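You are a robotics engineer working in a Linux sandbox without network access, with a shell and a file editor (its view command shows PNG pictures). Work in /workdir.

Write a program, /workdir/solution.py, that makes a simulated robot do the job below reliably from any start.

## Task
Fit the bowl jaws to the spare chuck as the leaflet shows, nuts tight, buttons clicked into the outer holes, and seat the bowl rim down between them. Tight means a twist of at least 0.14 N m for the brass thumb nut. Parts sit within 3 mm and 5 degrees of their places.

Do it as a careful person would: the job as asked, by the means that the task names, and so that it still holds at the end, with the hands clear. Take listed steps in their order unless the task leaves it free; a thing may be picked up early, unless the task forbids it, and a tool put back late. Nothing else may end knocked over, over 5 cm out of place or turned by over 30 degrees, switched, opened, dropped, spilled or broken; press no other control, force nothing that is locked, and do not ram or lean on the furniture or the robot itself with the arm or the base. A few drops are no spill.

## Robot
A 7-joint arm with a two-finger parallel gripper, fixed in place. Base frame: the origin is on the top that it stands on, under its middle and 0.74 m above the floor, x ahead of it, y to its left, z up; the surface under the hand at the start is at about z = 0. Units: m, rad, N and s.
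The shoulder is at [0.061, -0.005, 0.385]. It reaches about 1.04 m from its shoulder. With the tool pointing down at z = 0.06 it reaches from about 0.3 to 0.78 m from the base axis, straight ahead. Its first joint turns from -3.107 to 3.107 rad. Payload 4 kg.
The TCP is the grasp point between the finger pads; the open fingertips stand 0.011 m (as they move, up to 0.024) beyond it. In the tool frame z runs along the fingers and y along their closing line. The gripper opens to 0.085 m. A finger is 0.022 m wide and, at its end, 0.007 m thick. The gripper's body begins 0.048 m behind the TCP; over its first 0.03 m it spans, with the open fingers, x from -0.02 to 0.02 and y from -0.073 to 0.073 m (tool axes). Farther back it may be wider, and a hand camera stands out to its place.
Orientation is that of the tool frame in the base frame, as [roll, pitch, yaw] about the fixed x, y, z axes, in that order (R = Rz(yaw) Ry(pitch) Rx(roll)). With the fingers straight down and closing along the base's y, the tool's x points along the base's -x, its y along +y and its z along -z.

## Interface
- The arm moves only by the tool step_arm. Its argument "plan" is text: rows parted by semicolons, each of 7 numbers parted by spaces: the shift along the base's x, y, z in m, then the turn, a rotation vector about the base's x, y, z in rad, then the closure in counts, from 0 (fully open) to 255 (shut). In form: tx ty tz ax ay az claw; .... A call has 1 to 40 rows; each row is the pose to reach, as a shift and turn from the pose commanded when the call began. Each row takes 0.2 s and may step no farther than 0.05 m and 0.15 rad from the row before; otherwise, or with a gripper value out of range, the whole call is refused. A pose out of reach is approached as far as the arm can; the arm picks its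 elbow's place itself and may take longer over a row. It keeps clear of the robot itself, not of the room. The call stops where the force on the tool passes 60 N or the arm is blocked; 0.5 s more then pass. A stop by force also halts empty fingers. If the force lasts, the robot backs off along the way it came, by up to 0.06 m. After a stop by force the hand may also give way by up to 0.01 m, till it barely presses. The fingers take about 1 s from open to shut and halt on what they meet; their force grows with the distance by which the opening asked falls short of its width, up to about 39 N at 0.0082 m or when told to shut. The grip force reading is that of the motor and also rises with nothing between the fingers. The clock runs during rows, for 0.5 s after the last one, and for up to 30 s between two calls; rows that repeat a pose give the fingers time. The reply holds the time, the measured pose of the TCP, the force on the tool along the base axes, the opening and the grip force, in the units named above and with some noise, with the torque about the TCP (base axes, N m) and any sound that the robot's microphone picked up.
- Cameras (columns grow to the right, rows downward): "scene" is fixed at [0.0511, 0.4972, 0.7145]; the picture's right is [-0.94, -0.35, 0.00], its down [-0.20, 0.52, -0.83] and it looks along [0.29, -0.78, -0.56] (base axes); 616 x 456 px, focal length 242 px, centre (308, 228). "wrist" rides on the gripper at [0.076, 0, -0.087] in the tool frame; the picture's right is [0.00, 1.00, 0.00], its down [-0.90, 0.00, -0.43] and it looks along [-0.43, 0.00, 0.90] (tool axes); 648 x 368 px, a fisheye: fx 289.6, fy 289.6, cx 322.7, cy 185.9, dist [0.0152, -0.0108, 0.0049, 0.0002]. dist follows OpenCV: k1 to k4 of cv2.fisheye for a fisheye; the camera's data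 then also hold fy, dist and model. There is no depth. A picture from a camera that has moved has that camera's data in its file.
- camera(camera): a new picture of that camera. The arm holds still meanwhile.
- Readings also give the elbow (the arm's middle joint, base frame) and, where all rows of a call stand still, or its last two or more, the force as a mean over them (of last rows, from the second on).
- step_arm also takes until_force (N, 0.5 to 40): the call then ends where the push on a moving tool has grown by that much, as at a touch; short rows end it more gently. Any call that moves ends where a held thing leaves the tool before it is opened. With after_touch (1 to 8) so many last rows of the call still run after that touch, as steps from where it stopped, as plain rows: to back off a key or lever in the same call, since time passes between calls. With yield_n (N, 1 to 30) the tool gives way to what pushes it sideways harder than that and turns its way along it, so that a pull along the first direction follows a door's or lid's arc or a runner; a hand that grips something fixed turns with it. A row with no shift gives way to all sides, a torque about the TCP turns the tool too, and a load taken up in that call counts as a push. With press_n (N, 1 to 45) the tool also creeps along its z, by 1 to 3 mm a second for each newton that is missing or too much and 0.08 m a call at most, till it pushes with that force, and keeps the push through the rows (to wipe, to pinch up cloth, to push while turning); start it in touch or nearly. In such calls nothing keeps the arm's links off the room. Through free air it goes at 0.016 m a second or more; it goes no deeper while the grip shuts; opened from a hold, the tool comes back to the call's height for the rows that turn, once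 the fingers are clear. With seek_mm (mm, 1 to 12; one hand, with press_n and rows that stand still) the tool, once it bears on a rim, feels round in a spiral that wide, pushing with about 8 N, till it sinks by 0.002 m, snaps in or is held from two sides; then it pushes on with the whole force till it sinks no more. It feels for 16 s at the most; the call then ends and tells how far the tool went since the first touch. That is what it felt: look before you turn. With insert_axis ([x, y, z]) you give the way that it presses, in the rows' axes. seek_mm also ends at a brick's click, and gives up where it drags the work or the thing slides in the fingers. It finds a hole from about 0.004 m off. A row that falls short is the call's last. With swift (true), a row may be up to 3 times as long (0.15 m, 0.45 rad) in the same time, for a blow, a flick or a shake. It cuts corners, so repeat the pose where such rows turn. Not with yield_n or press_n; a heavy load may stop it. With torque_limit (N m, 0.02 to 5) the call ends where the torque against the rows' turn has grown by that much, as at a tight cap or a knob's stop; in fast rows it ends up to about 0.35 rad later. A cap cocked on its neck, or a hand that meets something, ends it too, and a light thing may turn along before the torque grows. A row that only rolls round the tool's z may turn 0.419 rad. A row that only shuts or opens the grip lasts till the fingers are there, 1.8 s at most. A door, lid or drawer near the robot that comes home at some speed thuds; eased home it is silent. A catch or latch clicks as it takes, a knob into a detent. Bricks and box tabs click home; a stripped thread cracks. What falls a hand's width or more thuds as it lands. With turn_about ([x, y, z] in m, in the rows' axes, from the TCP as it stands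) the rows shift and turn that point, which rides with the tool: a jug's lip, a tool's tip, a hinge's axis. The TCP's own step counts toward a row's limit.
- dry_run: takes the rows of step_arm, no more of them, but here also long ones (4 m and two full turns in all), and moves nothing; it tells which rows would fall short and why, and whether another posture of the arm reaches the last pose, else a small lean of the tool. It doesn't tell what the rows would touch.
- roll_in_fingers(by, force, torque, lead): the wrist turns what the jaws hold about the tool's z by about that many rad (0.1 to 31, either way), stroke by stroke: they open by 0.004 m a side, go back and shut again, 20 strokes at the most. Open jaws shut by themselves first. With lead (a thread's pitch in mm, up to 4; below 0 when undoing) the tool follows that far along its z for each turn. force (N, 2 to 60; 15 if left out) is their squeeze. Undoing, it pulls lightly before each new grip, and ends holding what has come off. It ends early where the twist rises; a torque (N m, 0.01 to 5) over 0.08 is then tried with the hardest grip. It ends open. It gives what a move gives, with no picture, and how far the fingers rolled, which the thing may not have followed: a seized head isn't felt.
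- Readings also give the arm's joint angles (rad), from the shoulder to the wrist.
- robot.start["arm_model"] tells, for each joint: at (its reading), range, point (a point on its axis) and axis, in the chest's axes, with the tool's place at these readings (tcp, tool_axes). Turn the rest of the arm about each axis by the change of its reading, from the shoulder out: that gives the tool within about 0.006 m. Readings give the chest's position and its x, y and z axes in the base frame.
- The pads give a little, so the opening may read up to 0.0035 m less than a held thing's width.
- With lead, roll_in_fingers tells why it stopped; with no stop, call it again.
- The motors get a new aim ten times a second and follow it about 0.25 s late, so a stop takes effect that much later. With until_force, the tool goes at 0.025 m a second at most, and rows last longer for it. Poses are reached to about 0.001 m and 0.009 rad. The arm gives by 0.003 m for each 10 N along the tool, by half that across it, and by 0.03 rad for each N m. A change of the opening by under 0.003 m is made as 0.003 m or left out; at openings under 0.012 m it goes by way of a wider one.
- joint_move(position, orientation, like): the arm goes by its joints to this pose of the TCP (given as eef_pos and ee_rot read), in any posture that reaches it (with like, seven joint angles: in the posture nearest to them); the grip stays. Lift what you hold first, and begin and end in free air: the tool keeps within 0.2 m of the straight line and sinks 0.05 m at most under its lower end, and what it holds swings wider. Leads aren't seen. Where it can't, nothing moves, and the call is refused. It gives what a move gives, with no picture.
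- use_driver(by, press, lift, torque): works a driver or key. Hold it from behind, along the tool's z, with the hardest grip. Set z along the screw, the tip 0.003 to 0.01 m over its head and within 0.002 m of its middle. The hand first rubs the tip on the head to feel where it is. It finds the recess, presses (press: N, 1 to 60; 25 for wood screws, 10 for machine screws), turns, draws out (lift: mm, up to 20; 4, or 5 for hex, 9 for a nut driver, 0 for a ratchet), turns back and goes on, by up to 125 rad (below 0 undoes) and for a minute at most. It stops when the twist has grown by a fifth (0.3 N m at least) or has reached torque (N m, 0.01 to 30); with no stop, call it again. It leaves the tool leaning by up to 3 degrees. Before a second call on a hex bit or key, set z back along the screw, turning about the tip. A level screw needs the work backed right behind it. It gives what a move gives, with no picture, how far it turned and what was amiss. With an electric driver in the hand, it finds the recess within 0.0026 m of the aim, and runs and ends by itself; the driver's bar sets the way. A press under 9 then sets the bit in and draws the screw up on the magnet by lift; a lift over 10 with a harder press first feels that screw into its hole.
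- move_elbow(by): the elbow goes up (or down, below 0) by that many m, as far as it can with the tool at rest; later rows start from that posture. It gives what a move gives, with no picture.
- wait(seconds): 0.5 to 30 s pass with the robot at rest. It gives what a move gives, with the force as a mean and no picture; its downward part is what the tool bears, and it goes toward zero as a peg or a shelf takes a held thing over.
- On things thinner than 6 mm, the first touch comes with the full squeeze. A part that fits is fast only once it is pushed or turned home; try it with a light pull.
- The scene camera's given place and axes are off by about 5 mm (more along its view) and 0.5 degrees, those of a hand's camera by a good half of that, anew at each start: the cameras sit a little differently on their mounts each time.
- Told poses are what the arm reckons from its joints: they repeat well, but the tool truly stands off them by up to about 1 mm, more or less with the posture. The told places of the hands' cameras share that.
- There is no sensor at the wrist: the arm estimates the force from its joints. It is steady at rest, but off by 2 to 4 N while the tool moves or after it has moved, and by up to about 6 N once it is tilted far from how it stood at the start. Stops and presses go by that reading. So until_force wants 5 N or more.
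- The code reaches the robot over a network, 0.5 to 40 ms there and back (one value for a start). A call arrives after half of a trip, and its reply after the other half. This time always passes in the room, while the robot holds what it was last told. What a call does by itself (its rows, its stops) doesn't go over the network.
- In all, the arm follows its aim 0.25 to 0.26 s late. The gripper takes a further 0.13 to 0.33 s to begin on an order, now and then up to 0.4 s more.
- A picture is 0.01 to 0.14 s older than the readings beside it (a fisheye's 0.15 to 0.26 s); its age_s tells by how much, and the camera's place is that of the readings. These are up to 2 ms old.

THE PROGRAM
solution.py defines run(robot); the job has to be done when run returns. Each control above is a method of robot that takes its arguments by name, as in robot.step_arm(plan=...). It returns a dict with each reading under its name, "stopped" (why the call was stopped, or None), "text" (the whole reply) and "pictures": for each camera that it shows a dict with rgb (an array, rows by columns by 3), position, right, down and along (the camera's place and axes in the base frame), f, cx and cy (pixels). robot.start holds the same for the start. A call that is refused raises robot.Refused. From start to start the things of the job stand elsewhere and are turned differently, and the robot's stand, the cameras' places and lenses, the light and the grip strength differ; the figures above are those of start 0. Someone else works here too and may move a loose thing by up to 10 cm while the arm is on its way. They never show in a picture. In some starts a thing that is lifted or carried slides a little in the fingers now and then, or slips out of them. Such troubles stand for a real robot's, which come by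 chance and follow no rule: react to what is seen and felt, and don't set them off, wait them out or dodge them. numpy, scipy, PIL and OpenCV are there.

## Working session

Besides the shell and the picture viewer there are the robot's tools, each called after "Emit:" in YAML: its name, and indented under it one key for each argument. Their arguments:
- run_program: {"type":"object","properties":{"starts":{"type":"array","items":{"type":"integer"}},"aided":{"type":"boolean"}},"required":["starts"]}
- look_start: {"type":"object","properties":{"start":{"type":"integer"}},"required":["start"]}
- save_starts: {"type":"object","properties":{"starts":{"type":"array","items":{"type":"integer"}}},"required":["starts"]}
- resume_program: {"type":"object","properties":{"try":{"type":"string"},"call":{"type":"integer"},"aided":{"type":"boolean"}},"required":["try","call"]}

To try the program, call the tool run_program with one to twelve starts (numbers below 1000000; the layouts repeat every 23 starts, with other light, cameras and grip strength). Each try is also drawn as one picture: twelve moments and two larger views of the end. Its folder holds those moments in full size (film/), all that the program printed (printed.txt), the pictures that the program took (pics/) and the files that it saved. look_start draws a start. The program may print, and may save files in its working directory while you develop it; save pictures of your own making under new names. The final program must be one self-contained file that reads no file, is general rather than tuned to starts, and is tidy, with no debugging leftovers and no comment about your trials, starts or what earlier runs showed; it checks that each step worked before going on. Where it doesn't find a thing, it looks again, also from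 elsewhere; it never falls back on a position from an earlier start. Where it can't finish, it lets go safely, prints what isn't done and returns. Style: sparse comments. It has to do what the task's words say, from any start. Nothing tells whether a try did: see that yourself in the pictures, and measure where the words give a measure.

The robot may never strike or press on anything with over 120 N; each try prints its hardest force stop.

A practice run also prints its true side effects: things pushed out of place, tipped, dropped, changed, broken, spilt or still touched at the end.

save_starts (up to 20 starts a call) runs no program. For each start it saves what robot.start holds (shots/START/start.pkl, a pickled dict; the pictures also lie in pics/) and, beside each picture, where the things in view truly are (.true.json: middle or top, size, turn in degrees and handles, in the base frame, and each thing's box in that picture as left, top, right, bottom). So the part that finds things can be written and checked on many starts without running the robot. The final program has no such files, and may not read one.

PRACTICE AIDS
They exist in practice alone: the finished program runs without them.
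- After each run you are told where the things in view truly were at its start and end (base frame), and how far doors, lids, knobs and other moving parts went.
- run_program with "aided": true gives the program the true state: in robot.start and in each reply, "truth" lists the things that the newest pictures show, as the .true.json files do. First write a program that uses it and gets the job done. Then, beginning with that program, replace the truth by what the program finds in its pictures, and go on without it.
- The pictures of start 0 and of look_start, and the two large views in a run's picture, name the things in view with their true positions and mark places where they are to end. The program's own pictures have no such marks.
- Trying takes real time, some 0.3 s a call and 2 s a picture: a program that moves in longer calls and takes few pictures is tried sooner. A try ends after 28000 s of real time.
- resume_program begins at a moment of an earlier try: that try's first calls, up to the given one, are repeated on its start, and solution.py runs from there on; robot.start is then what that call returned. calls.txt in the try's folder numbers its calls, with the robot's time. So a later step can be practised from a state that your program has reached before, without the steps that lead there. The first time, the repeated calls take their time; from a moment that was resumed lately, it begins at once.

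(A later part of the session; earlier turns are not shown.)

View /tmp/s199.png

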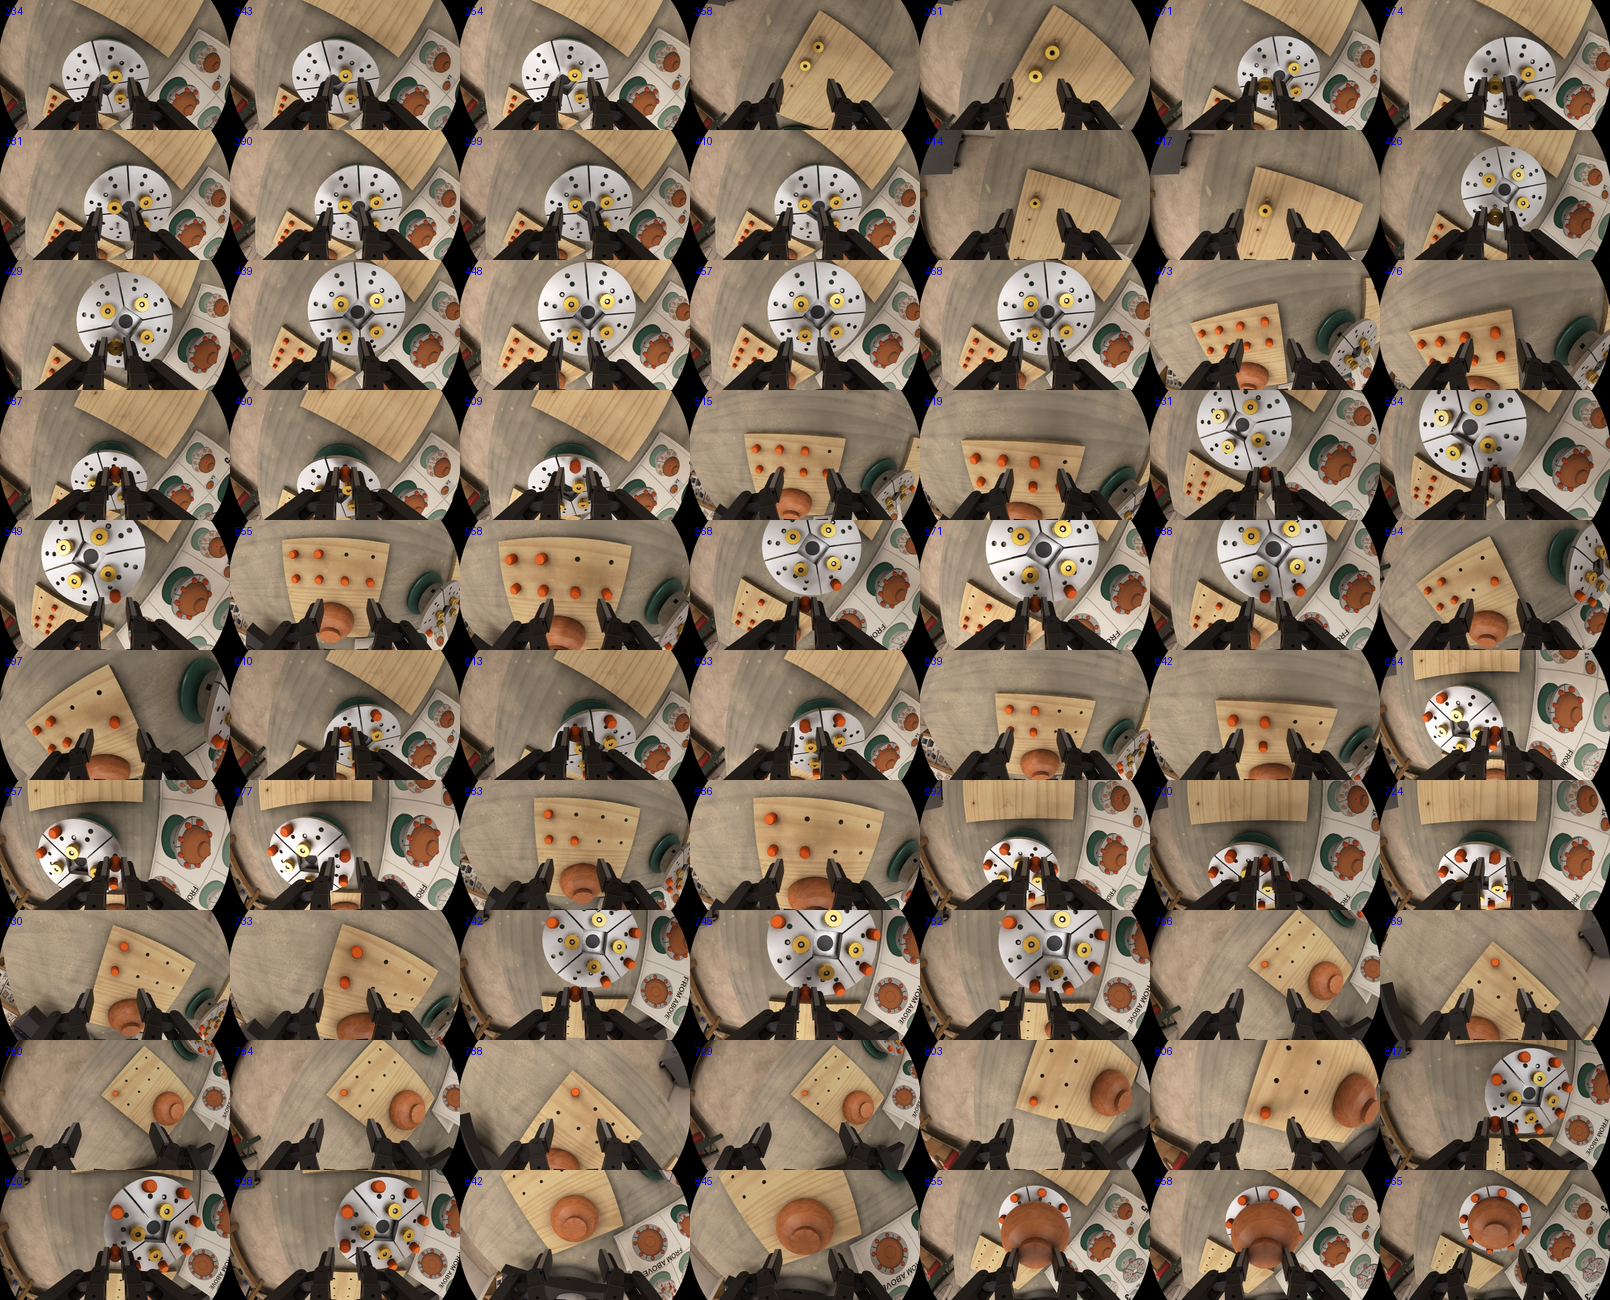

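View /tmp/s197.png

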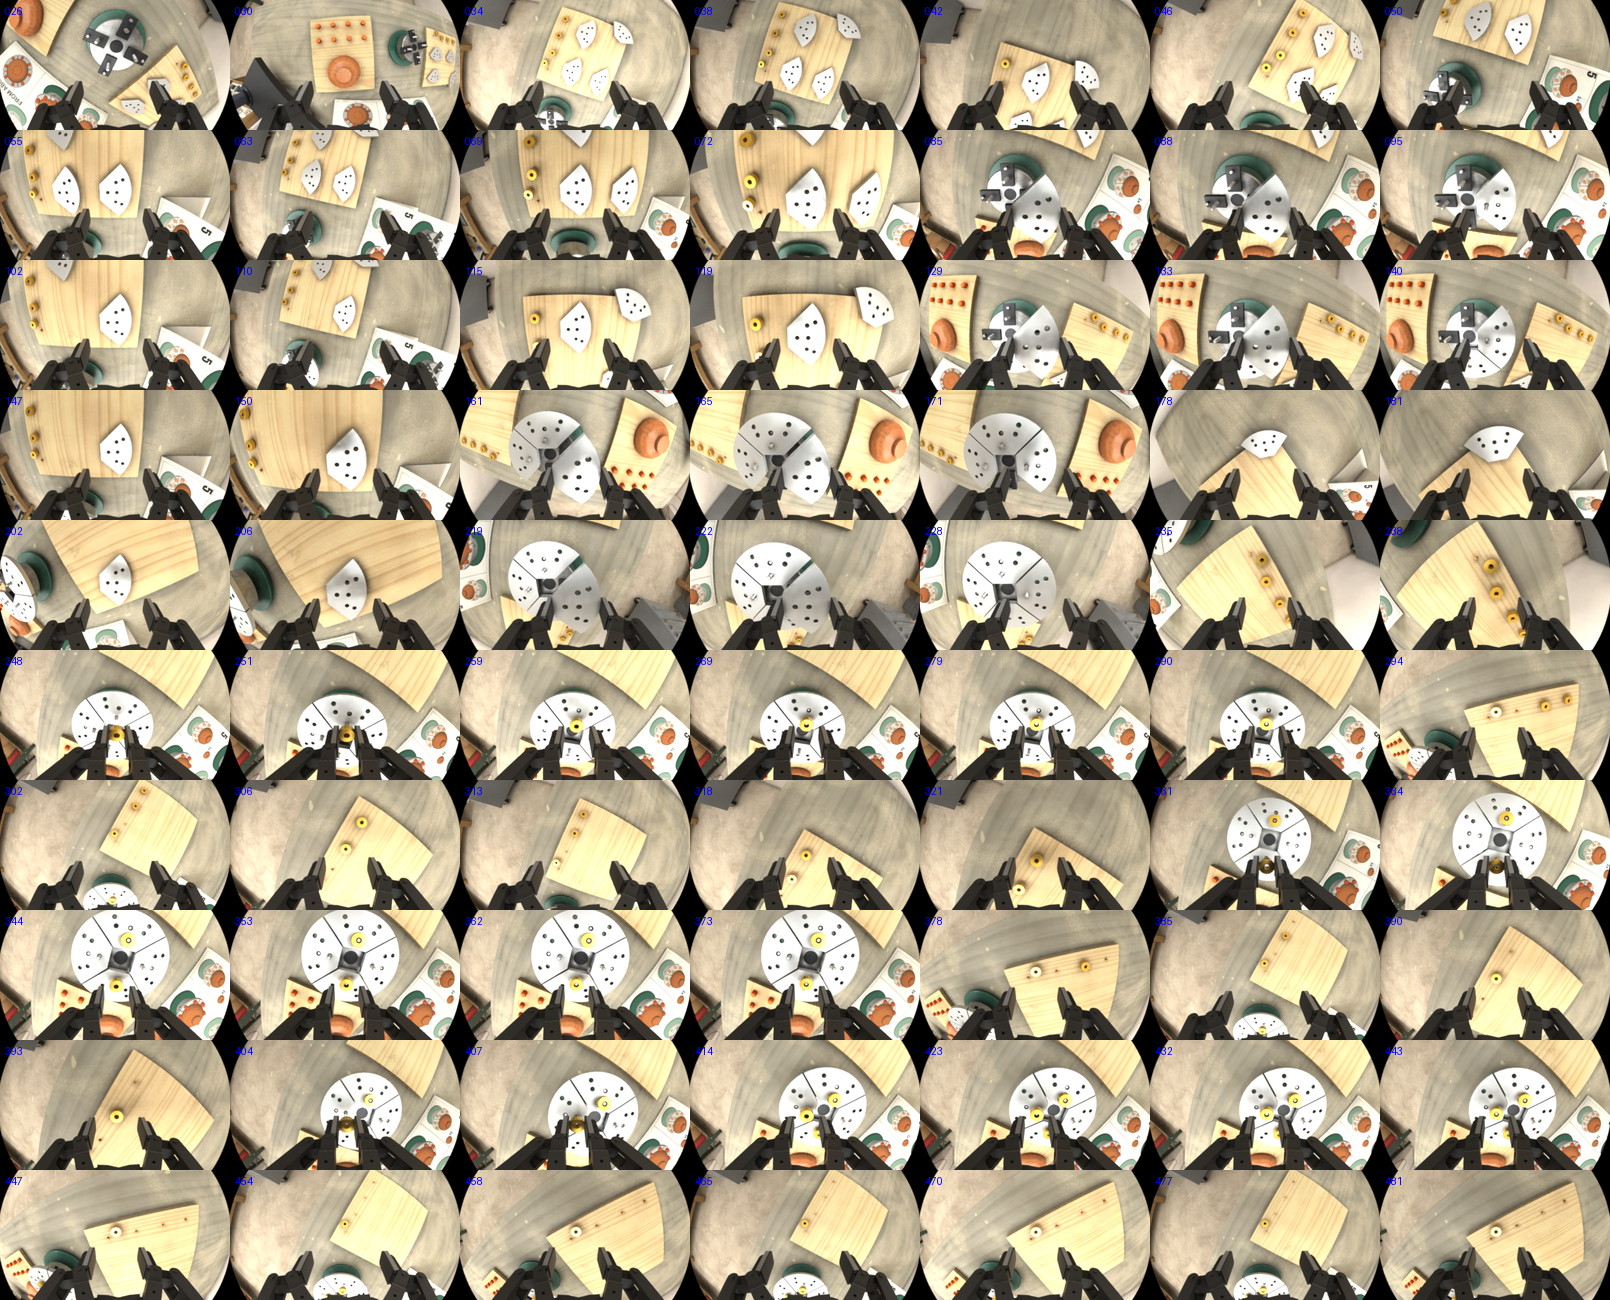

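```bash
cd /workdir; sed -n 595,660p solution.py; sed -n 798,1152p solution.py
```

```text
def round_holds(radius):
    return [(np.zeros(3), a * DEG, 2 * radius) for a in range(0, 360, 15)]


class Kind:
    """A kind of part as it lies in one way. Its origin is in its top, `heights` above the surface.

    `holds` are the (middle, heading, width) of the ways to pinch it, `depths` how far down the fingers may go."""

    def __init__(self, name, count, shape, hull, heights, holds, depths, play):
        self.name, self.count, self.shape, self.hull, self.heights = name, count, shape, hull, heights
        self.holds, self.depths, self.play = holds, np.array(depths) * MM, play
        self.middle, self.height = holds[0][0], heights[0]
        self.centre = self.middle - self.height / 2 * Z
        self.radius = max(apart(p, self.middle) for p in hull)
        self.upright, self.lies, self.headings, self.tumbles = self, [self], [0], []

    def topple(self, height, centre, holds, tumbles):
        """Adds the lie that is a quarter turn farther from upright.

        `tumbles` are the (heading, extent) of the sides over which it can be turned back."""
        pose = Pose(-centre * Z, turn(-len(self.lies) * math.pi / 2 * Y)) @ Pose(-self.centre)
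        lie = Kind(self.name, self.count, functools.partial(placed, self.shape, pose), pose(self.hull), [height],
                   holds, [height / MM - 1.5, height / MM - 3.5], self.play)
        lie.upright, lie.centre, lie.tumbles = self, -centre * Z, tumbles
        lie.headings = np.arange(0, 360, 20 if len(self.lies) == 1 else 360) * DEG
        self.lies.append(lie)


def knob(name, count, head, stub, bore, heights, width, depths):
    """A nut or a button: upright, on its side, and upside down."""
    radius, length, middle = width / 2, -stub[1], -head[-1][1] / 2
    hull = turned_hull([(radius, 0), head[-1], stub])
    kind = Kind(name, count, functools.partial(knob_shape, head, stub, bore), hull, heights, round_holds(radius),
                depths, 0.0115)
    kind.centre = -middle * Z
    holds = [(np.zeros(3), a, width) for a in (0, math.pi)]
    holds += [((length / 2 - middle) * X, a, length) for a in (-math.pi / 2, math.pi / 2)]
    kind.topple(width, radius, holds, [(0, length - middle - 2 * MM)])
    kind.topple(length, length - middle, kind.holds, [(a, radius + 2 * MM) for _, a, _ in kind.holds])
    return kind


PLATE_RIM = np.vstack([PLATE_CORNERS, PLATE_EDGE[[12, 52, 68, 78, 89, 99, 109], :3], PLATE_MID])
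PLATE = Kind('jaw plate', 4, plate_shape, np.vstack([PLATE_RIM, PLATE_RIM - PLATE_T * Z]), [PLATE_T],
             [(PLATE_MID, a, PLATE_OUT - PLATE_IN) for a in (0, math.pi)], (8.5, 7, 5.5, 4.5), 0.010)
NUT = knob('thumb nut', 4, [(NUT_R, 0), (NUT_R, -HEAD_H)], (BOSS_R, -NUT_H), BORE_R, [NUT_H], 0.0208, (11, 9, 6))
BUTTON = knob('button', 8, [(CROWN_R, 0), (BUTTON_R, -CROWN_H), (BUTTON_R, -BUTTON_H)], (STEM_R, -BUTTON_H - STEM_H), 0,
              [BUTTON_H, BUTTON_H + STEM_H], 2 * BUTTON_R, (12.5, 10))
BOWL = Kind('bowl', 1, bowl_shape, turned_hull([*BOWL_PROFILE[::2], (FOOT_R, 0)], 12), [BOWL_H],
            round_holds(FOOT_R), (9, 7), 0.016)
BOWL.centre = -0.04 * Z
KINDS = (PLATE, NUT, BUTTON, BOWL)
# A plate looks the same upside down, but buttons do not click into it.
OVERTURNED = copy.copy(PLATE)
PLATE.lies.append(OVERTURNED)


class Part:
    def __init__(self, kind, pose):
        self.kind, self.pose = kind, pose
        self.middle, self.centre = pose(kind.middle), pose(kind.centre)
        self.solid = solid(pose(kind.hull))


def solid(points):


def blobs(plan, image, radius, floor):
    """The middles of the places where a disc of this radius stands out in the image, and by how much."""
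    n = int((radius + 0.012) / plan.cell)
    r = np.hypot(*np.meshgrid(np.arange(-n, n + 1), np.arange(-n, n + 1))) * plan.cell
    inside, seen = plan.mean(image, r < 0.9 * radius)
    around, _ = plan.mean(image, (r > radius + 0.005) & (r < radius + 0.012))
    score, found = (inside - around) * (seen > 0.7), []
    for cell in plan.peaks(score, floor, radius, 14):
        weight = np.clip(3 * (image - around[cell]) / score[cell] - 1.2, 0, 1) * plan.seen + 1e-6
        place = plan.places[cell]
        for _ in range(3):
            window = np.linalg.norm(plan.places - place, axis=2) < radius + 0.006
            place = np.average(plan.places[window], 0, weight[window])
        found.append((place, score[cell]))
    return found


def fit_round(views, kind, pose):
    return Fit(views, kind.shape, pose, SLIDING if len(kind.headings) == 1 else [0.005, 0.005, 0, 0, 0, 0.3])


def identify(views, room, lies, place):
    """The lie that best explains what the last view shows toward a place: its part and fit."""
    view, kind, best = views[-1], lies[0], (-1, None, None)
    away = unit(at_height(place - view.eye.p, 0))
    for lie in lies:
        for height, level in itertools.product(lie.heights, (DECK_Z, BOARD_Z, BASE_Z, 0.0)):
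            top = view.on_level(view.project(place), level + height + lie.centre[2]) - lie.centre
            borne = any(room.bears(top + 3 * MM * d, level) for d in (X, -X, Y, -Y))
            no_hole = level < BOARD_Z and height < lie.heights[-1]
            if best[0] > 0.93 or no_hole or not borne:
                continue
            for angle, shift in itertools.product(lie.headings, [0] if len(lie.headings) > 1 else [0, -2 * MM, 2 * MM]):
                fit = fit_round(views, lie, Pose(top + shift * away, yawed(angle)))
                score = fit.match - 0.03 * (lie is not kind or height > kind.height) - 0.5 * (fit.count < 45)
                if score > best[0]:
                    best = (score, Part(lie, fit.pose), fit)
    return best[1:]


def find_parts(view, room, kind, centre, half):
    """The parts of one kind that this view shows near a place."""
    parts = []
    if kind is PLATE:
        poses = find_plates(view, centre, half, BOARD_Z + PLATE_T)
        if apart(centre, room.chuck.p) < half:
            fitted = [part.middle for part in room.parts(PLATE, True)]
            poses += [pose for pose in find_plates(view, room.chuck.p, 0.12, STUD_Z) if not on_deck(pose, fitted)
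                      and all(norm(pose(PLATE_MID) - other(PLATE_MID)) > 0.01 for other in poses)]
        for known in room.parts(PLATE):
            same = [pose for pose in poses if apart(pose(PLATE_MID), known.middle) < 0.01]
            poses = [pose for pose in poses if pose not in same]
            if not same and apart(known.middle, centre) < half:
                fit = Fit([view], plate_shape, known.pose, FREE, (3, 2, 1.5, 1.5))
                same = [fit.pose] * fit.holds(0.75, 130)
            parts += [Part(known.kind, room.rested(view, pose)) for pose in same[:1]]
        new = [Part(PLATE, room.rested(view, pose)) for pose in poses]
        return new + [part for part in parts if all(norm(part.middle - other.middle) > 0.01 for other in new)]
    for part in room.parts(kind):
        fit = fit_round([view], part.kind, part.pose)
        if apart(part.middle, centre) < half and fit.holds(0.75, 45):
            parts.append(Part(part.kind, fit.pose))
    cell, level = 3 * MM if kind is BOWL else 1.2 * MM, BOARD_Z + kind.height + kind.centre[2]
    plan, radius = Plan([view], centre, half + kind.radius, cell, level), 0.95 * kind.radius
    if kind is NUT:
        spots = blobs(plan, np.maximum(plan.yellow - np.abs(plan.red), 0), radius, 0.12)
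        spots += [(place, 0) for place, _ in blobs(plan, plan.shade, radius, 0.3)[:4]]
    else:
        spots = blobs(plan, plan.red, radius, 0.7 if kind is BUTTON else 0.45)
    others = room.parts(kind, True) + (room.parts(NUT) + room.parts(NUT, True) if kind is BUTTON else [])
    for place, score in spots:
        ray = unit(place - view.eye.p)
        if all(norm(cross(ray, p.centre - view.eye.p)) > 1.1 * kind.radius for p in parts + others):
            part, fit = identify([view], room, kind.lies if score > 0.4 else [kind], place)
            if part and fit.holds(0.78 - (0.47 if room.sheltered(part.middle) else 0.35) * min(score, 0.95), 45):
                parts.append(part)
    return parts


SHELTER_Z = 0.05


def box(low, high):
    return np.array(list(itertools.product(*zip(low, high))), float)


@functools.lru_cache(maxsize=64)
def hand_points(gap):
    """Spheres (place and radius) that cover the fingers and the hand, in the tool's frame."""
    h, t = gap / 2, tip_length(gap)
    pad = np.array([(0, 0), (3.5, 0), (7, 0), (0, 6), (8.5, 6), (0, 13), (11, 13), (0, 23), (14, 23), (0, 36),
                    (14, 36)]) * MM
    ledge = np.array([(11.7, 5.4), (13.5, 10), (14, 16)]) * MM
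    link = np.array([(8, 44), (24, 44), (28, 60)]) * MM
    points = [[x * MM, s * (h + y), t - z, 0] for s in (-1, 1) for x in (-11, -5.5, 0, 5.5, 11) for y, z in pad]
    points += [[x * MM, s * (h + y), t - z, 0] for s in (-1, 1) for x in (-6.5, 0, 6.5) for y, z in ledge]
    points += [[x, s * (h + y), t - z, 0.008] for s in (-1, 1) for x in (-0.013, 0.013) for y, z in link]
    points += [[0, s * y, -0.075, 0.024] for s in (-1, 1) for y in (0.02, 0.05)]
    points += [[0, 0, z, 0.046] for z in (-0.115, -0.16, -0.21, -0.26)] + [[-0.04, 0, -0.1, 0.024]]
    points += [[0.082, 0, -0.098, 0.024]] + [[0.057, y, -0.148, 0.026] for y in (-0.03, 0, 0.03)]
    return np.array(points)


class Room:
    """What stands on the bench, as convex solids."""

    def __init__(self, kin):
        self.kin = kin
        self.chuck = self.leaflet = None
        self.boards, self.pegs = {}, []
        self.loose, self.fitted = [], []
        self.bumps, self.unproven = [], []
        foot = at_height(kin.shoulder, 0)
        self.stand = [np.array([[0, 0, 1.0, 0]]), solid(foot + box((-0.16, -0.13, 0.05), (0.075, 0.225, 0.1))),
                      solid(foot + turned_hull([(0.055, 0), (0.06, 0.43)]))]
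        self.rebuild()

    def rebuild(self):
        boards = self.boards
        self.fixed = self.stand + [solid(pose(box((-x, -y, 0), (x, y, BOARD_Z)))) for (x, y), pose in boards.items()]
        self.fixed += [solid(boards[JAW_BOARD](p + box((-0.003, -0.003, 0), (0.003, 0.003, 0.007)))) for p in self.pegs]
        if self.leaflet:
            self.fixed.append(solid(self.leaflet(np.vstack([SHEET, box((-0.21, 0, 0), (0.21, 0.195, 0.006))]))))
        if self.chuck:
            self.fixed += [solid(self.chuck(turned_hull([(r, low), (r, high)], 24))) for r, low, high in CHUCK_TIERS]
            self.fixed += [solid(self.seat(k)(hole + box((-0.003, -0.003, -PLATE_T), (0.003, 0.003, top))))
                           for k in range(4) for hole, top in zip(HOLES, (STUD_Z - DECK_Z, 0))]

    def seat(self, k):
        return self.chuck @ Pose(DECK_Z * Z, yawed(k * math.pi / 2))

    def parts(self, kind, fitted=False):
        return [part for part in (self.fitted if fitted else self.loose) if part.kind.upright is kind]

    def unfitted(self, kind):
        return kind.count - len(self.parts(kind, True))

    def missing(self, kind):
        return len(self.parts(kind)) < self.unfitted(kind)

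    def drop(self, part):
        self.loose = [other for other in self.loose if other is not part]

    def bumped(self, pose):
        """How often the fingers have met something unforeseen on their way to a grip like this."""
        return sum(apart(pose.p, b.p) < 0.012 and abs(pose.R[:, 1] @ b.R[:, 1]) > 0.93 for b in self.bumps)

    def floor(self, p):
        """The height of the lowest surface at this place."""
        if apart(p, self.chuck.p) < BASE_R:
            return BASE_Z
        on_board = any(np.all(np.abs(pose.inv()(p)[:2]) < half) for half, pose in self.boards.items())
        return BOARD_Z if on_board else 0.0

    def bears(self, p, level):
        if level == DECK_Z:
            return apart(p, self.chuck.p) < PLATE_OUT and not self.unfitted(PLATE)
        return level == self.floor(p)

    def sheltered(self, p, beyond=0.015):
        """Tells whether a place is under the rim of the fitted plates, or not far beyond it."""
        return not self.unfitted(PLATE) and apart(p, self.chuck.p) < PLATE_OUT + beyond and p[2] < SHELTER_Z

    def rested(self, view, plate):
        """A plate's pose, made exact where it lies flat."""
        level = PLATE_T + (BOARD_Z if plate(PLATE_MID)[2] > PLATE_T + BOARD_Z / 2 else 0)
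        if plate.tilt < 7 * DEG and abs(plate(PLATE_MID)[2] - level) < 0.006:
            fit = Fit([view], plate_shape, laid_flat(view, plate, level), LEVEL, (2, 1.5, 1.5))
            if fit.match > Fit([view], plate_shape, plate, FREE, (1.5,)).match - 0.1:
                return fit.pose
        return plate

    def gaps(self, without=None):
        """A function that tells how far each of some spheres is from everything but one part."""
        solids = self.fixed + [part.solid for part in self.loose + self.fitted if part is not without]
        planes, starts = np.vstack(solids), np.cumsum([0] + [len(s) for s in solids[:-1]])

        def distances(pose, spheres):
            outside = np.maximum.reduceat(pose(spheres[:, :3]) @ planes[:, :3].T + planes[:, 3], starts, axis=1)
            return outside.min(1) - spheres[:, 3]
        return distances

    def gauge(self, without=None):
        distances = self.gaps(without)
        return lambda pose, spheres: float(distances(pose, spheres).min())

    def forearm(self, q):
        """The tool's pose at these joint angles, and spheres round the forearm in its frame."""
        pose, joints, _ = self.kin.forward(q)
        return pose, np.c_[pose.inv()(np.linspace(joints[3], joints[5], 6)), np.full(6, 0.06)]

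    def true_boards(self, view):
        """Follows a board that has been shifted a little."""
        for half, pose in self.boards.items():
            still = Fit([view], board_shape(half), pose, [MM / 3, MM / 3, 0, 0, 0, 0.002], (1.5,))
            moved = Fit([view], board_shape(half), pose, [0.004, 0.004, 0, 0, 0, 0.03], (10, 7, 5, 3, 2, 1.5))
            if moved.holds(max(still.match + 0.15, 0.55), 50):
                self.boards[half] = moved.pose
                self.rebuild()

    def assembly_shape(self, eye, plate=deck_shape):
        """The edges of the chuck and of the plates on it, in the chuck's frame."""
        plates = [self.chuck.inv() @ part.pose for part in self.parts(PLATE, True)]
        bare = [k for k in range(4) if all(abs(wrap(heading(p.R[:, 0]) - k * math.pi / 2)) > 0.5 for p in plates)]
        return np.vstack([placed(plate, p, eye) for p in plates] + ([chuck_shape(eye, bare)] if bare else []))

    def knocked(self, view, far):
        """The best fit for a chuck that has been knocked round or aside."""
        shape, guesses = functools.partial(self.assembly_shape, plate=plate_shape), [self.chuck]
        if far:
            guesses += [Pose(self.chuck.p + [x, y, 0], yawed(a * DEG) @ self.chuck.R) for a in range(-44, 45, 8)
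                        for x, y in itertools.product((-0.012, 0, 0.012), repeat=2)]
        return max((Fit([view], shape, guess, LEVEL, (12, 8, 5, 3, 2, 1.5)) for guess in guesses),
                   key=lambda fit: fit.match * (fit.count > 100))

    def true_chuck(self, view):
        """Corrects the chuck's place, and that of all on it. Gives the correction."""
        fit = Fit([view], self.assembly_shape, self.chuck, [0.002, 0.002, 0, 0, 0, 0], (4, 2.5, 1.5, 1.5))
        if fit.count > 100 and fit.match < 0.6:
            moved = self.knocked(view, fit.match < 0.4)
            if moved.holds(fit.match + 0.2, 100):
                fit = moved
        if not fit.holds(0.5, 40):
            return Pose((0, 0, 0))
        change = fit.pose @ self.chuck.inv()
        self.chuck, self.fitted = fit.pose, [Part(part.kind, change @ part.pose) for part in self.fitted]
        self.rebuild()
        return change

    def update(self, view, kind, found):
        """Takes in the parts that a view shows."""
        fitted, near = self.parts(kind, True), min(kind.radius * 1.6, 0.04)
        found = [part for part in found if all(norm(part.middle - other.middle) > 0.008 for other in fitted)]
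        old = [part for part in self.parts(kind) if all(apart(part.middle, new.middle) > near for new in found)]
        old.sort(key=lambda part: view.sees(view.project(part.pose(part.kind.hull))).mean())
        self.loose = [part for part in self.loose if part.kind.upright is not kind]
        self.loose += (found + old)[:kind.count - len(fitted)]


class Grip:
    """A way to hold a part: the tool's pose in the part's frame.

    A square grip serves to fit the part. With any other it is put down again, turned by `tumble` to the lie `after`."""

    def __init__(self, kind, hold, lean, depth, aside=0.0, across=0.0, over=None, back=0.0):
        middle, angle, self.width = hold
        self.opening = self.width + kind.play
        corner = -FINGER / 2 * np.clip(lean / (35 * DEG), -1, 1)
        R = hand_axes(angle, lean)
        anchor = middle - (depth - (FINGER / 2 - abs(corner)) * abs(math.sin(lean))) * Z
        anchor = anchor - math.copysign(back, lean) * toward(angle)
        self.tool = Pose(anchor - R @ [corner + aside, across, tip_length(self.width)], R)
        self.square = kind.upright is kind and not back and (kind is not PLATE or abs(lean) < 23 * DEG)
        self.useful = self.square or over is not None
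        self.after, self.tumble = kind, Pose((0, 0, 0))
        if over is not None:
            self.after = kind.upright.lies[kind.upright.lies.index(kind) - 1]
            self.tumble = Pose(self.after.centre, turn(math.pi / 2 * Y) @ yawed(-over)) @ Pose(-kind.centre)
        if over is not None and kind is OVERTURNED:
            # The plate is stood on a tip, leaning well past upright, and left to sink onto its other face.
            tip = PLATE_CORNERS[0] * math.cos(over) * X - PLATE_T * Z
            self.tumble = (Pose(tip, turn((lean - 125 * DEG) * math.cos(over) * Y)) @ Pose(-tip)
                           @ Pose(kind.centre, turn(math.pi * Y)) @ Pose(-kind.centre))
        self.cost = (2 * abs(lean) + 2.5 * max(-lean, 0) + 150 * (kind.depths[0] - depth) + 300 * abs(aside)
                     + 200 * (abs(across) + back) + (0 if self.useful else 1 if kind is PLATE else 4))


def grips_of(kind):
    leans = np.arange(-30, 41 if kind.upright is kind is not PLATE else 66, 5) * DEG
    grips = [Grip(kind, *choice) for choice in itertools.product(kind.holds, leans, kind.depths)]
    if kind is PLATE:
        grips += [Grip(kind, *choice, across=across * MM) for across in (-2.5, 2.5)
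                  for choice in itertools.product(kind.holds, leans[2:11:2], kind.depths[:3])]
    elif kind is OVERTURNED:
        grips += [Grip(kind, hold, lean, kind.depths[0], over=hold[1]) for hold in kind.holds for lean in leans[-3:]]
    else:
        grips += [Grip(kind, hold, 0, kind.depths[0], aside * MM) for hold in kind.holds for aside in (-7, -4, 4, 7)]
    if kind.upright is NUT:
        # These reach for a nut under the chuck, from any side and with the fingers' ends only.
        for lean, back in itertools.product(np.array([-35, 35, 45, 55, 65]) * DEG, np.arange(1, 12, 2) * MM):
            if back * abs(math.tan(lean)) < 8 * MM:
                grips += [Grip(kind, hold, lean, kind.height - 1.5 * MM, back=back) for hold in NUT.holds]
    for (way, extent), lean in itertools.product(kind.tumbles, np.array([-35, -30, 50, 55, 60, 65]) * DEG):
        hold = ((extent - FINGER * math.cos(lean)) * toward(way), way + (lean < 0) * math.pi, kind.holds[0][2])
        grips += [Grip(kind, hold, lean, depth, over=way) for depth in kind.depths]
    return sorted(grips, key=lambda grip: grip.cost)


GRIPS = {lie: grips_of(lie) for kind in KINDS for lie in kind.lies}
BUMP = 10
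UNDERSIDE = np.c_[PLATE_EDGE[::2, :3] - 0.85 * PLATE_T * Z, np.zeros(len(PLATE_EDGE[::2]))]
SURROUNDS = np.vstack([np.c_[r * CIRCLE + z * Z, np.zeros(len(CIRCLE))]
                       for r, z in ((0.04, -0.005), (0.055, -0.005), (0.07, -0.005), (0.04, 0.07), (0.07, 0.07))])
DRAG_SPOTS = np.array([(0, 52, 0), (0, 66, 0), (20, 56, 0), (-20, 56, 0), (0, 32, 0), (36, 56, 0), (-36, 56, 0)]) * MM
# Where a plate can be pushed round: the place on its rim, the way of the push and the sense of the turn.
PUSHES = [(np.array([s * x, y, 0]), unit([s * dx, dy, 0]), s * sense) for s in (-1, 1)
          for x, y, dx, dy, sense in ((0.044, 0.046, -1, 1, 1), (0.044, 0.063, -0.57, -0.82, -1))]


def cheapest(options):
    """What goes with the least cost among (cost, choice) pairs, or None."""
    return min(options, key=lambda option: option[0], default=(0, None))[1]


class Planner:
    """Chooses poses and paths that the arm can reach and that touch nothing."""

    def __init__(self, arm, room):
        self.arm, self.room, self.kin = arm, room, arm.kin

    def effort(self, pose, spheres, clearance, margin):
        """What it costs to go to a pose; None where it is out of reach or too tight."""
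        if not self.kin.in_span(pose):
            return None
        room = clearance(pose, spheres)
        q = self.kin.posture(pose) if room > margin else None
        if q is None or clearance(*self.room.forearm(q)) < 0:
            return None
        return (0.05 * np.abs(q - self.arm.q).max() + 100 * max(2.5 * MM - room, 0)
                + max(abs(q[6]) - 2.4, 0) + abs(q[2]))

    def way_out(self, part, tool):
        """The direction from which the fingers come to a part."""
        if self.room.sheltered(part.middle):
            return -tool.R[:, 2]
        return part.pose.R[:, 2] if part.pose.tilt < 45 * DEG else Z

    def approachable(self, pose, way, spheres, clearance, margin):
        steps = [pose.shifted(way * d) for d in (0.008, 0.018, 0.035)]
        return (all(self.kin.in_span(p) and clearance(p, spheres) > margin for p in steps)
                and self.kin.posture(steps[-1]) is not None)

    def grip(self, part, margin=0.6 * MM, like=None, without=None):
        """The cost of the best grip for a loose part, and that grip. `like` is a tool pose to keep near."""
        clearance, best = self.room.gauge(without or part), (math.inf, None)
        for grip in GRIPS[part.kind]:
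            if grip.cost > best[0]:
                break
            pose = part.pose @ grip.tool
            cost = grip.cost + (2 * norm(turn_of(pose.R @ like.R.T)) if like and grip.square else 0)
            cost += BUMP * self.room.bumped(pose)
            if cost > best[0] or not self.kin.in_span(pose):
                continue
            wide = hand_points(grip.opening)
            effort = self.effort(pose, np.vstack([wide, hand_points(grip.width)]), clearance, margin)
            if effort is None or cost + effort > best[0]:
                continue
            if part.kind is PLATE and grip.square and self.seating(PLATE, grip, grip.tool.inv(), part) is None:
                effort += 1.0
            if cost + effort < best[0] and self.approachable(pose, self.way_out(part, pose), wide, clearance, margin):
                best = (cost + effort, grip)
        return best
```

```bash
cd /workdir; sed -n 1229,1330p solution.py; sed -n 60,140p dev/devwrap.py; cat dev/mkres.py; cat dev/exlib.py
```

```text
    def seats(self, kind):
        """The places that are still free for this kind."""
        room = self.room
        if kind is PLATE:
            seats = [room.seat(k) for k in range(4)]
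        elif kind is NUT:
            seats = [Pose(room.seat(k)(HOLES[0] + NUT_H * Z)) for k in range(4)]
        elif kind is BUTTON:
            plates = room.parts(PLATE, True)
            plates = [plate for plate in plates if near_any(plate.middle, room.unproven, 0.01)] or plates
            seats = [Pose(plate.pose(hole + BUTTON_H * Z)) for plate in plates for hole in HOLES[4:]]
        else:
            seats = [Pose(room.chuck((DECK_Z + BOWL_H) * Z))]
        taken = room.parts(kind, True)
        return [seat for seat in seats if all(apart(seat(kind.middle), part.middle) > 0.01 for part in taken)]

    def seating(self, kind, grip, held, without=None):
        """The free seat that is best reached with a part held so."""
        clearance, spheres, options = self.room.gauge(without), hand_points(grip.opening), []
        for seat, angle in itertools.product(self.seats(kind), [0] if kind is PLATE else range(0, 360, 15)):
            place = seat @ Pose((0, 0, 0), yawed(angle * DEG))
            pose = place @ held.inv()
            cost = self.effort(pose, spheres, clearance, 0.3 * MM)
            if cost is not None and self.kin.posture(pose.shifted(0.05 * Z)) is not None:
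                options.append((cost + 0.3 * abs(wrap(heading(pose.R[:, 0]) - self.kin.azimuth(pose.p))), place))
        return cheapest(options)

    def parking(self, grip, held):
        """A free place on a board from which the held part can be taken further: the part there and the tool's pose."""
        kind, options = grip.after, []
        for half, board in self.room.boards.items():
            xs, ys = (np.arange(kind.radius + 0.005 - h, h - kind.radius - 0.005, 0.02) for h in half)
            for x, y, angle in itertools.product(xs, ys, range(0, 360, 20)):
                spot = board([x, y, BOARD_Z + kind.heights[-1]])
                place = Pose(spot, yawed(angle * DEG)) @ Pose(-kind.middle)
                pose = place @ grip.tumble @ held.inv()
                cost = (norm(pose.p - self.arm.pose.p) + 0.05 * norm(turn_of(pose.R @ self.arm.pose.R.T))
                        + 2 * max(abs(apart(spot, self.kin.shoulder) - 0.48) - 0.15, 0))
                options.append((cost, place, pose))
        clearance, spheres = self.room.gauge(), hand_points(grip.opening)
        body = np.array([(a + b) / 2 for a, b in itertools.combinations_with_replacement(kind.hull, 2)])
        body = np.c_[body[:, :2], np.tile([0.0125 - kind.heights[-1], 0.012], (len(body), 1))]
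        for _, place, pose in sorted(options, key=lambda option: option[0]):
            if (clearance(place, body) > 0 and self.effort(pose.shifted(6 * MM * Z), spheres, clearance, 0) is not None
                    and self.approachable(pose, Z, spheres, clearance, 0)):
                again = self.grip(Part(kind, place))[1]
                if again and again.useful:
                    return Part(kind, place), pose
        return None

    def vantage(self, point, distance):
        """A pose from which the camera looks down on a point."""
        clearance, spheres, options = self.room.gauge(), hand_points(FULL_GAP), []
        spot = self.arm.mount(unit([0, -0.12, 1]) * distance)
        end = spot + 0.05 * unit(self.arm.mount.p - spot)
        sight = np.c_[np.linspace(self.arm.mount.p, end, 10), np.full(10, 0.03)]
        least, weight = (-0.8, 150) if self.room.sheltered(point) else (0, 30)
        for side, lean in itertools.product(np.arange(-4, 4) * math.pi / 4, np.arange(least, 1.3, 0.16)):
            R = hand_axes(self.kin.azimuth(point) + side, lean)
            pose = Pose(point - R @ spot, R)
            cost = self.effort(pose, spheres, clearance, 0.02)
            if cost is not None:
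                hidden = max(-clearance(pose, sight), 0)
                options.append((cost + abs(lean - 0.32) + 0.03 * abs(side) + weight * hidden, pose))
        return cheapest(options)

    def spanned(self, pose):
        """This pose, drawn in or out till the arm spans it."""
        out = toward(self.kin.azimuth(pose.p)) * (-1 if self.kin.span(pose) > 0.5 else 1)
        poses = (pose.shifted(d * out) for d in np.arange(0, 0.25, 0.005))
        return next((p for p in poses if self.kin.in_span(p)), pose)

    def raised(self, pose, z):
        return pose if pose.p[2] >= z else self.spanned(Pose(at_height(pose.p, z), pose.R))

    def waypoint(self, goal):
        """A high and easy pose on the way to a goal."""
        side = self.kin.azimuth((self.arm.pose.p + goal.p) / 2)
        return Pose(at_height(self.kin.shoulder, 0.28) + 0.45 * toward(side), hand_axes(side))

    def route(self, goal, spheres):
        """The stops of the lowest clear way to a goal, by the joints."""
        clearance, best = self.room.gauge(), (-math.inf, None)
        start = self.arm.pose
        need = min(0.015, clearance(start, spheres) - MM, clearance(goal, spheres) - MM)
        for z in (0, 0.1, 0.13, 0.16, 0.19, 0.23, 0.28, 0.34):
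            stops = [self.raised(p, z) for p in (start, goal) if p.p[2] < z] + [goal]
            postures = [self.arm.q] + [self.kin.posture(p) for p in stops]
            if any(q is None for q in postures):
                continue
            least = math.inf
            for a, b in zip(postures, postures[1:]):
                for q in np.linspace(a, b, 2 + int(np.abs(b - a).max() / 0.025))[1:]:
                    pose, forearm = self.room.forearm(q)
                    least = min(least, clearance(pose, np.vstack([spheres, forearm])))
                    if least < min(need, best[0]):
                        break
            if least >= need:
                return stops
            best = max(best, (least, stops), key=lambda option: option[0])
        return best[1] if best[0] > 0.002 else None


Hand.__init__ = _jinit2
_ARM = []
_init = Arm.__init__


def _init2(self, robot):
    _init(self, robot)
    _ARM[:] = [self]


Arm.__init__ = _init2


def run(robot):
    import builtins
    spy = _Spy(robot)
    _print = builtins.print

    def both(*a, **k):
        if not (QUIET and str(a[0]).startswith('Trying')):
            _print('[%d]' % spy._k, *a, **k)
        _print('##', *a, file=spy._log)
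    globals()['print'] = both

    def note(*a):
        _print('##', *[round(float(x), 4) if isinstance(x, (float, np.floating)) else x.round(4) if isinstance(x, np.ndarray) else x for x in a], file=spy._log)
    globals()['note'] = note
    np.set_printoptions(precision=4, suppress=True, linewidth=200)
    _run(spy)
import sys,glob,pickle,base64
r=glob.glob('/workdir/runs/%s*'%sys.argv[1])[0]
o=pickle.load(open(r+'/v%04d_wrist.pkl'%int(sys.argv[2]),'rb')); st=pickle.load(open(r+'/start.pkl','rb'))
blob=base64.b64encode(pickle.dumps((o['world'],o['mount'],{k:st[k] for k in ('arm_model','chest position','chest axes')}))).decode()
print('''

import base64, pickle
_W, _M, _S = pickle.loads(base64.b64decode(%r))
_kin = Kinematics.__init__
Kinematics.__init__ = lambda self, start: _kin(self, _S)


def _restore(j):
    P = lambda p: None if p is None else Pose(*p)
    K = {k.name + "'" * i: l for k in KINDS for i, l in enumerate(k.lies)}
    w, r = _W, j.room
    j.arm.mount = Pose(*_M)
    r.chuck, r.leaflet, r.pegs = P(w['chuck']), P(w['leaflet']), w['pegs']
    r.boards = {k: P(b) for k, b in w['boards'].items()}
    r.loose = [Part(K[n], P(p)) for n, p in w['loose']]
    r.fitted = [Part(K[n], P(p)) for n, p in w['fitted']]
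    r.pegs = [p if isinstance(p, tuple) else r.boards[JAW_BOARD].inv()(p) for p in w['pegs']]
    r.rebuild()
'''%blob)


def calibrate(arm):
    arm.swing(Pose(arm.kin.shoulder * [1, 1, 0] + 0.42 * toward(-0.26) + 0.34 * Z, hand_axes(-0.26, 0.44))); arm.pause()
    chuck = find_chuck(arm.look())
    az = arm.kin.azimuth(chuck.p)
    views = []
    for side, h, off, lat in ((0, 0.22, 0.03, 0), (-2.3, 0.135, 0.04, 0.0), (-0.8, 0.14, 0.03, 0.07), (0.8, 0.14, 0.04, -0.07), (2.3, 0.135, 0.03, 0)):
        goal = Pose(at_height(chuck.p, h) - off * toward(az + side) + lat * toward(az + side + math.pi / 2), hand_axes(az + side))
        arm.swing(goal); arm.pause()
        views.append(arm.look())
    fit = Fit(views, chuck_shape, chuck, [0.01, 0.01, 0, 0, 0, 0.1], (10, 8, 6, 4, 2.5, 1.5, 1.5), mount=arm.mount)
    arm.mount, chuck = fit.mount, fit.pose
    print('cal', fit.match, fit.count, fit.mount.p, turn_of(NOMINAL_MOUNT.R.T @ fit.mount.R), chuck.p, heading(chuck.R[:, 0]))
    return chuck


def inhand(arm, held):
    v = arm.look()
    fit = Fit([v], plate_shape, v.tool @ held, [0.01, 0.01, 0.01, 0.1, 0.1, 0.1])
    held = v.tool.inv() @ fit.pose
    print('held', round(fit.match, 2), fit.count, held(PLATE_MID), turn_of(held.R @ np.diag([-1, 1, -1])), arm.gap, 'told diff', v.tool.p - arm.pose.p, turn_of(v.tool.R @ arm.pose.R.T))
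    return held, v
```

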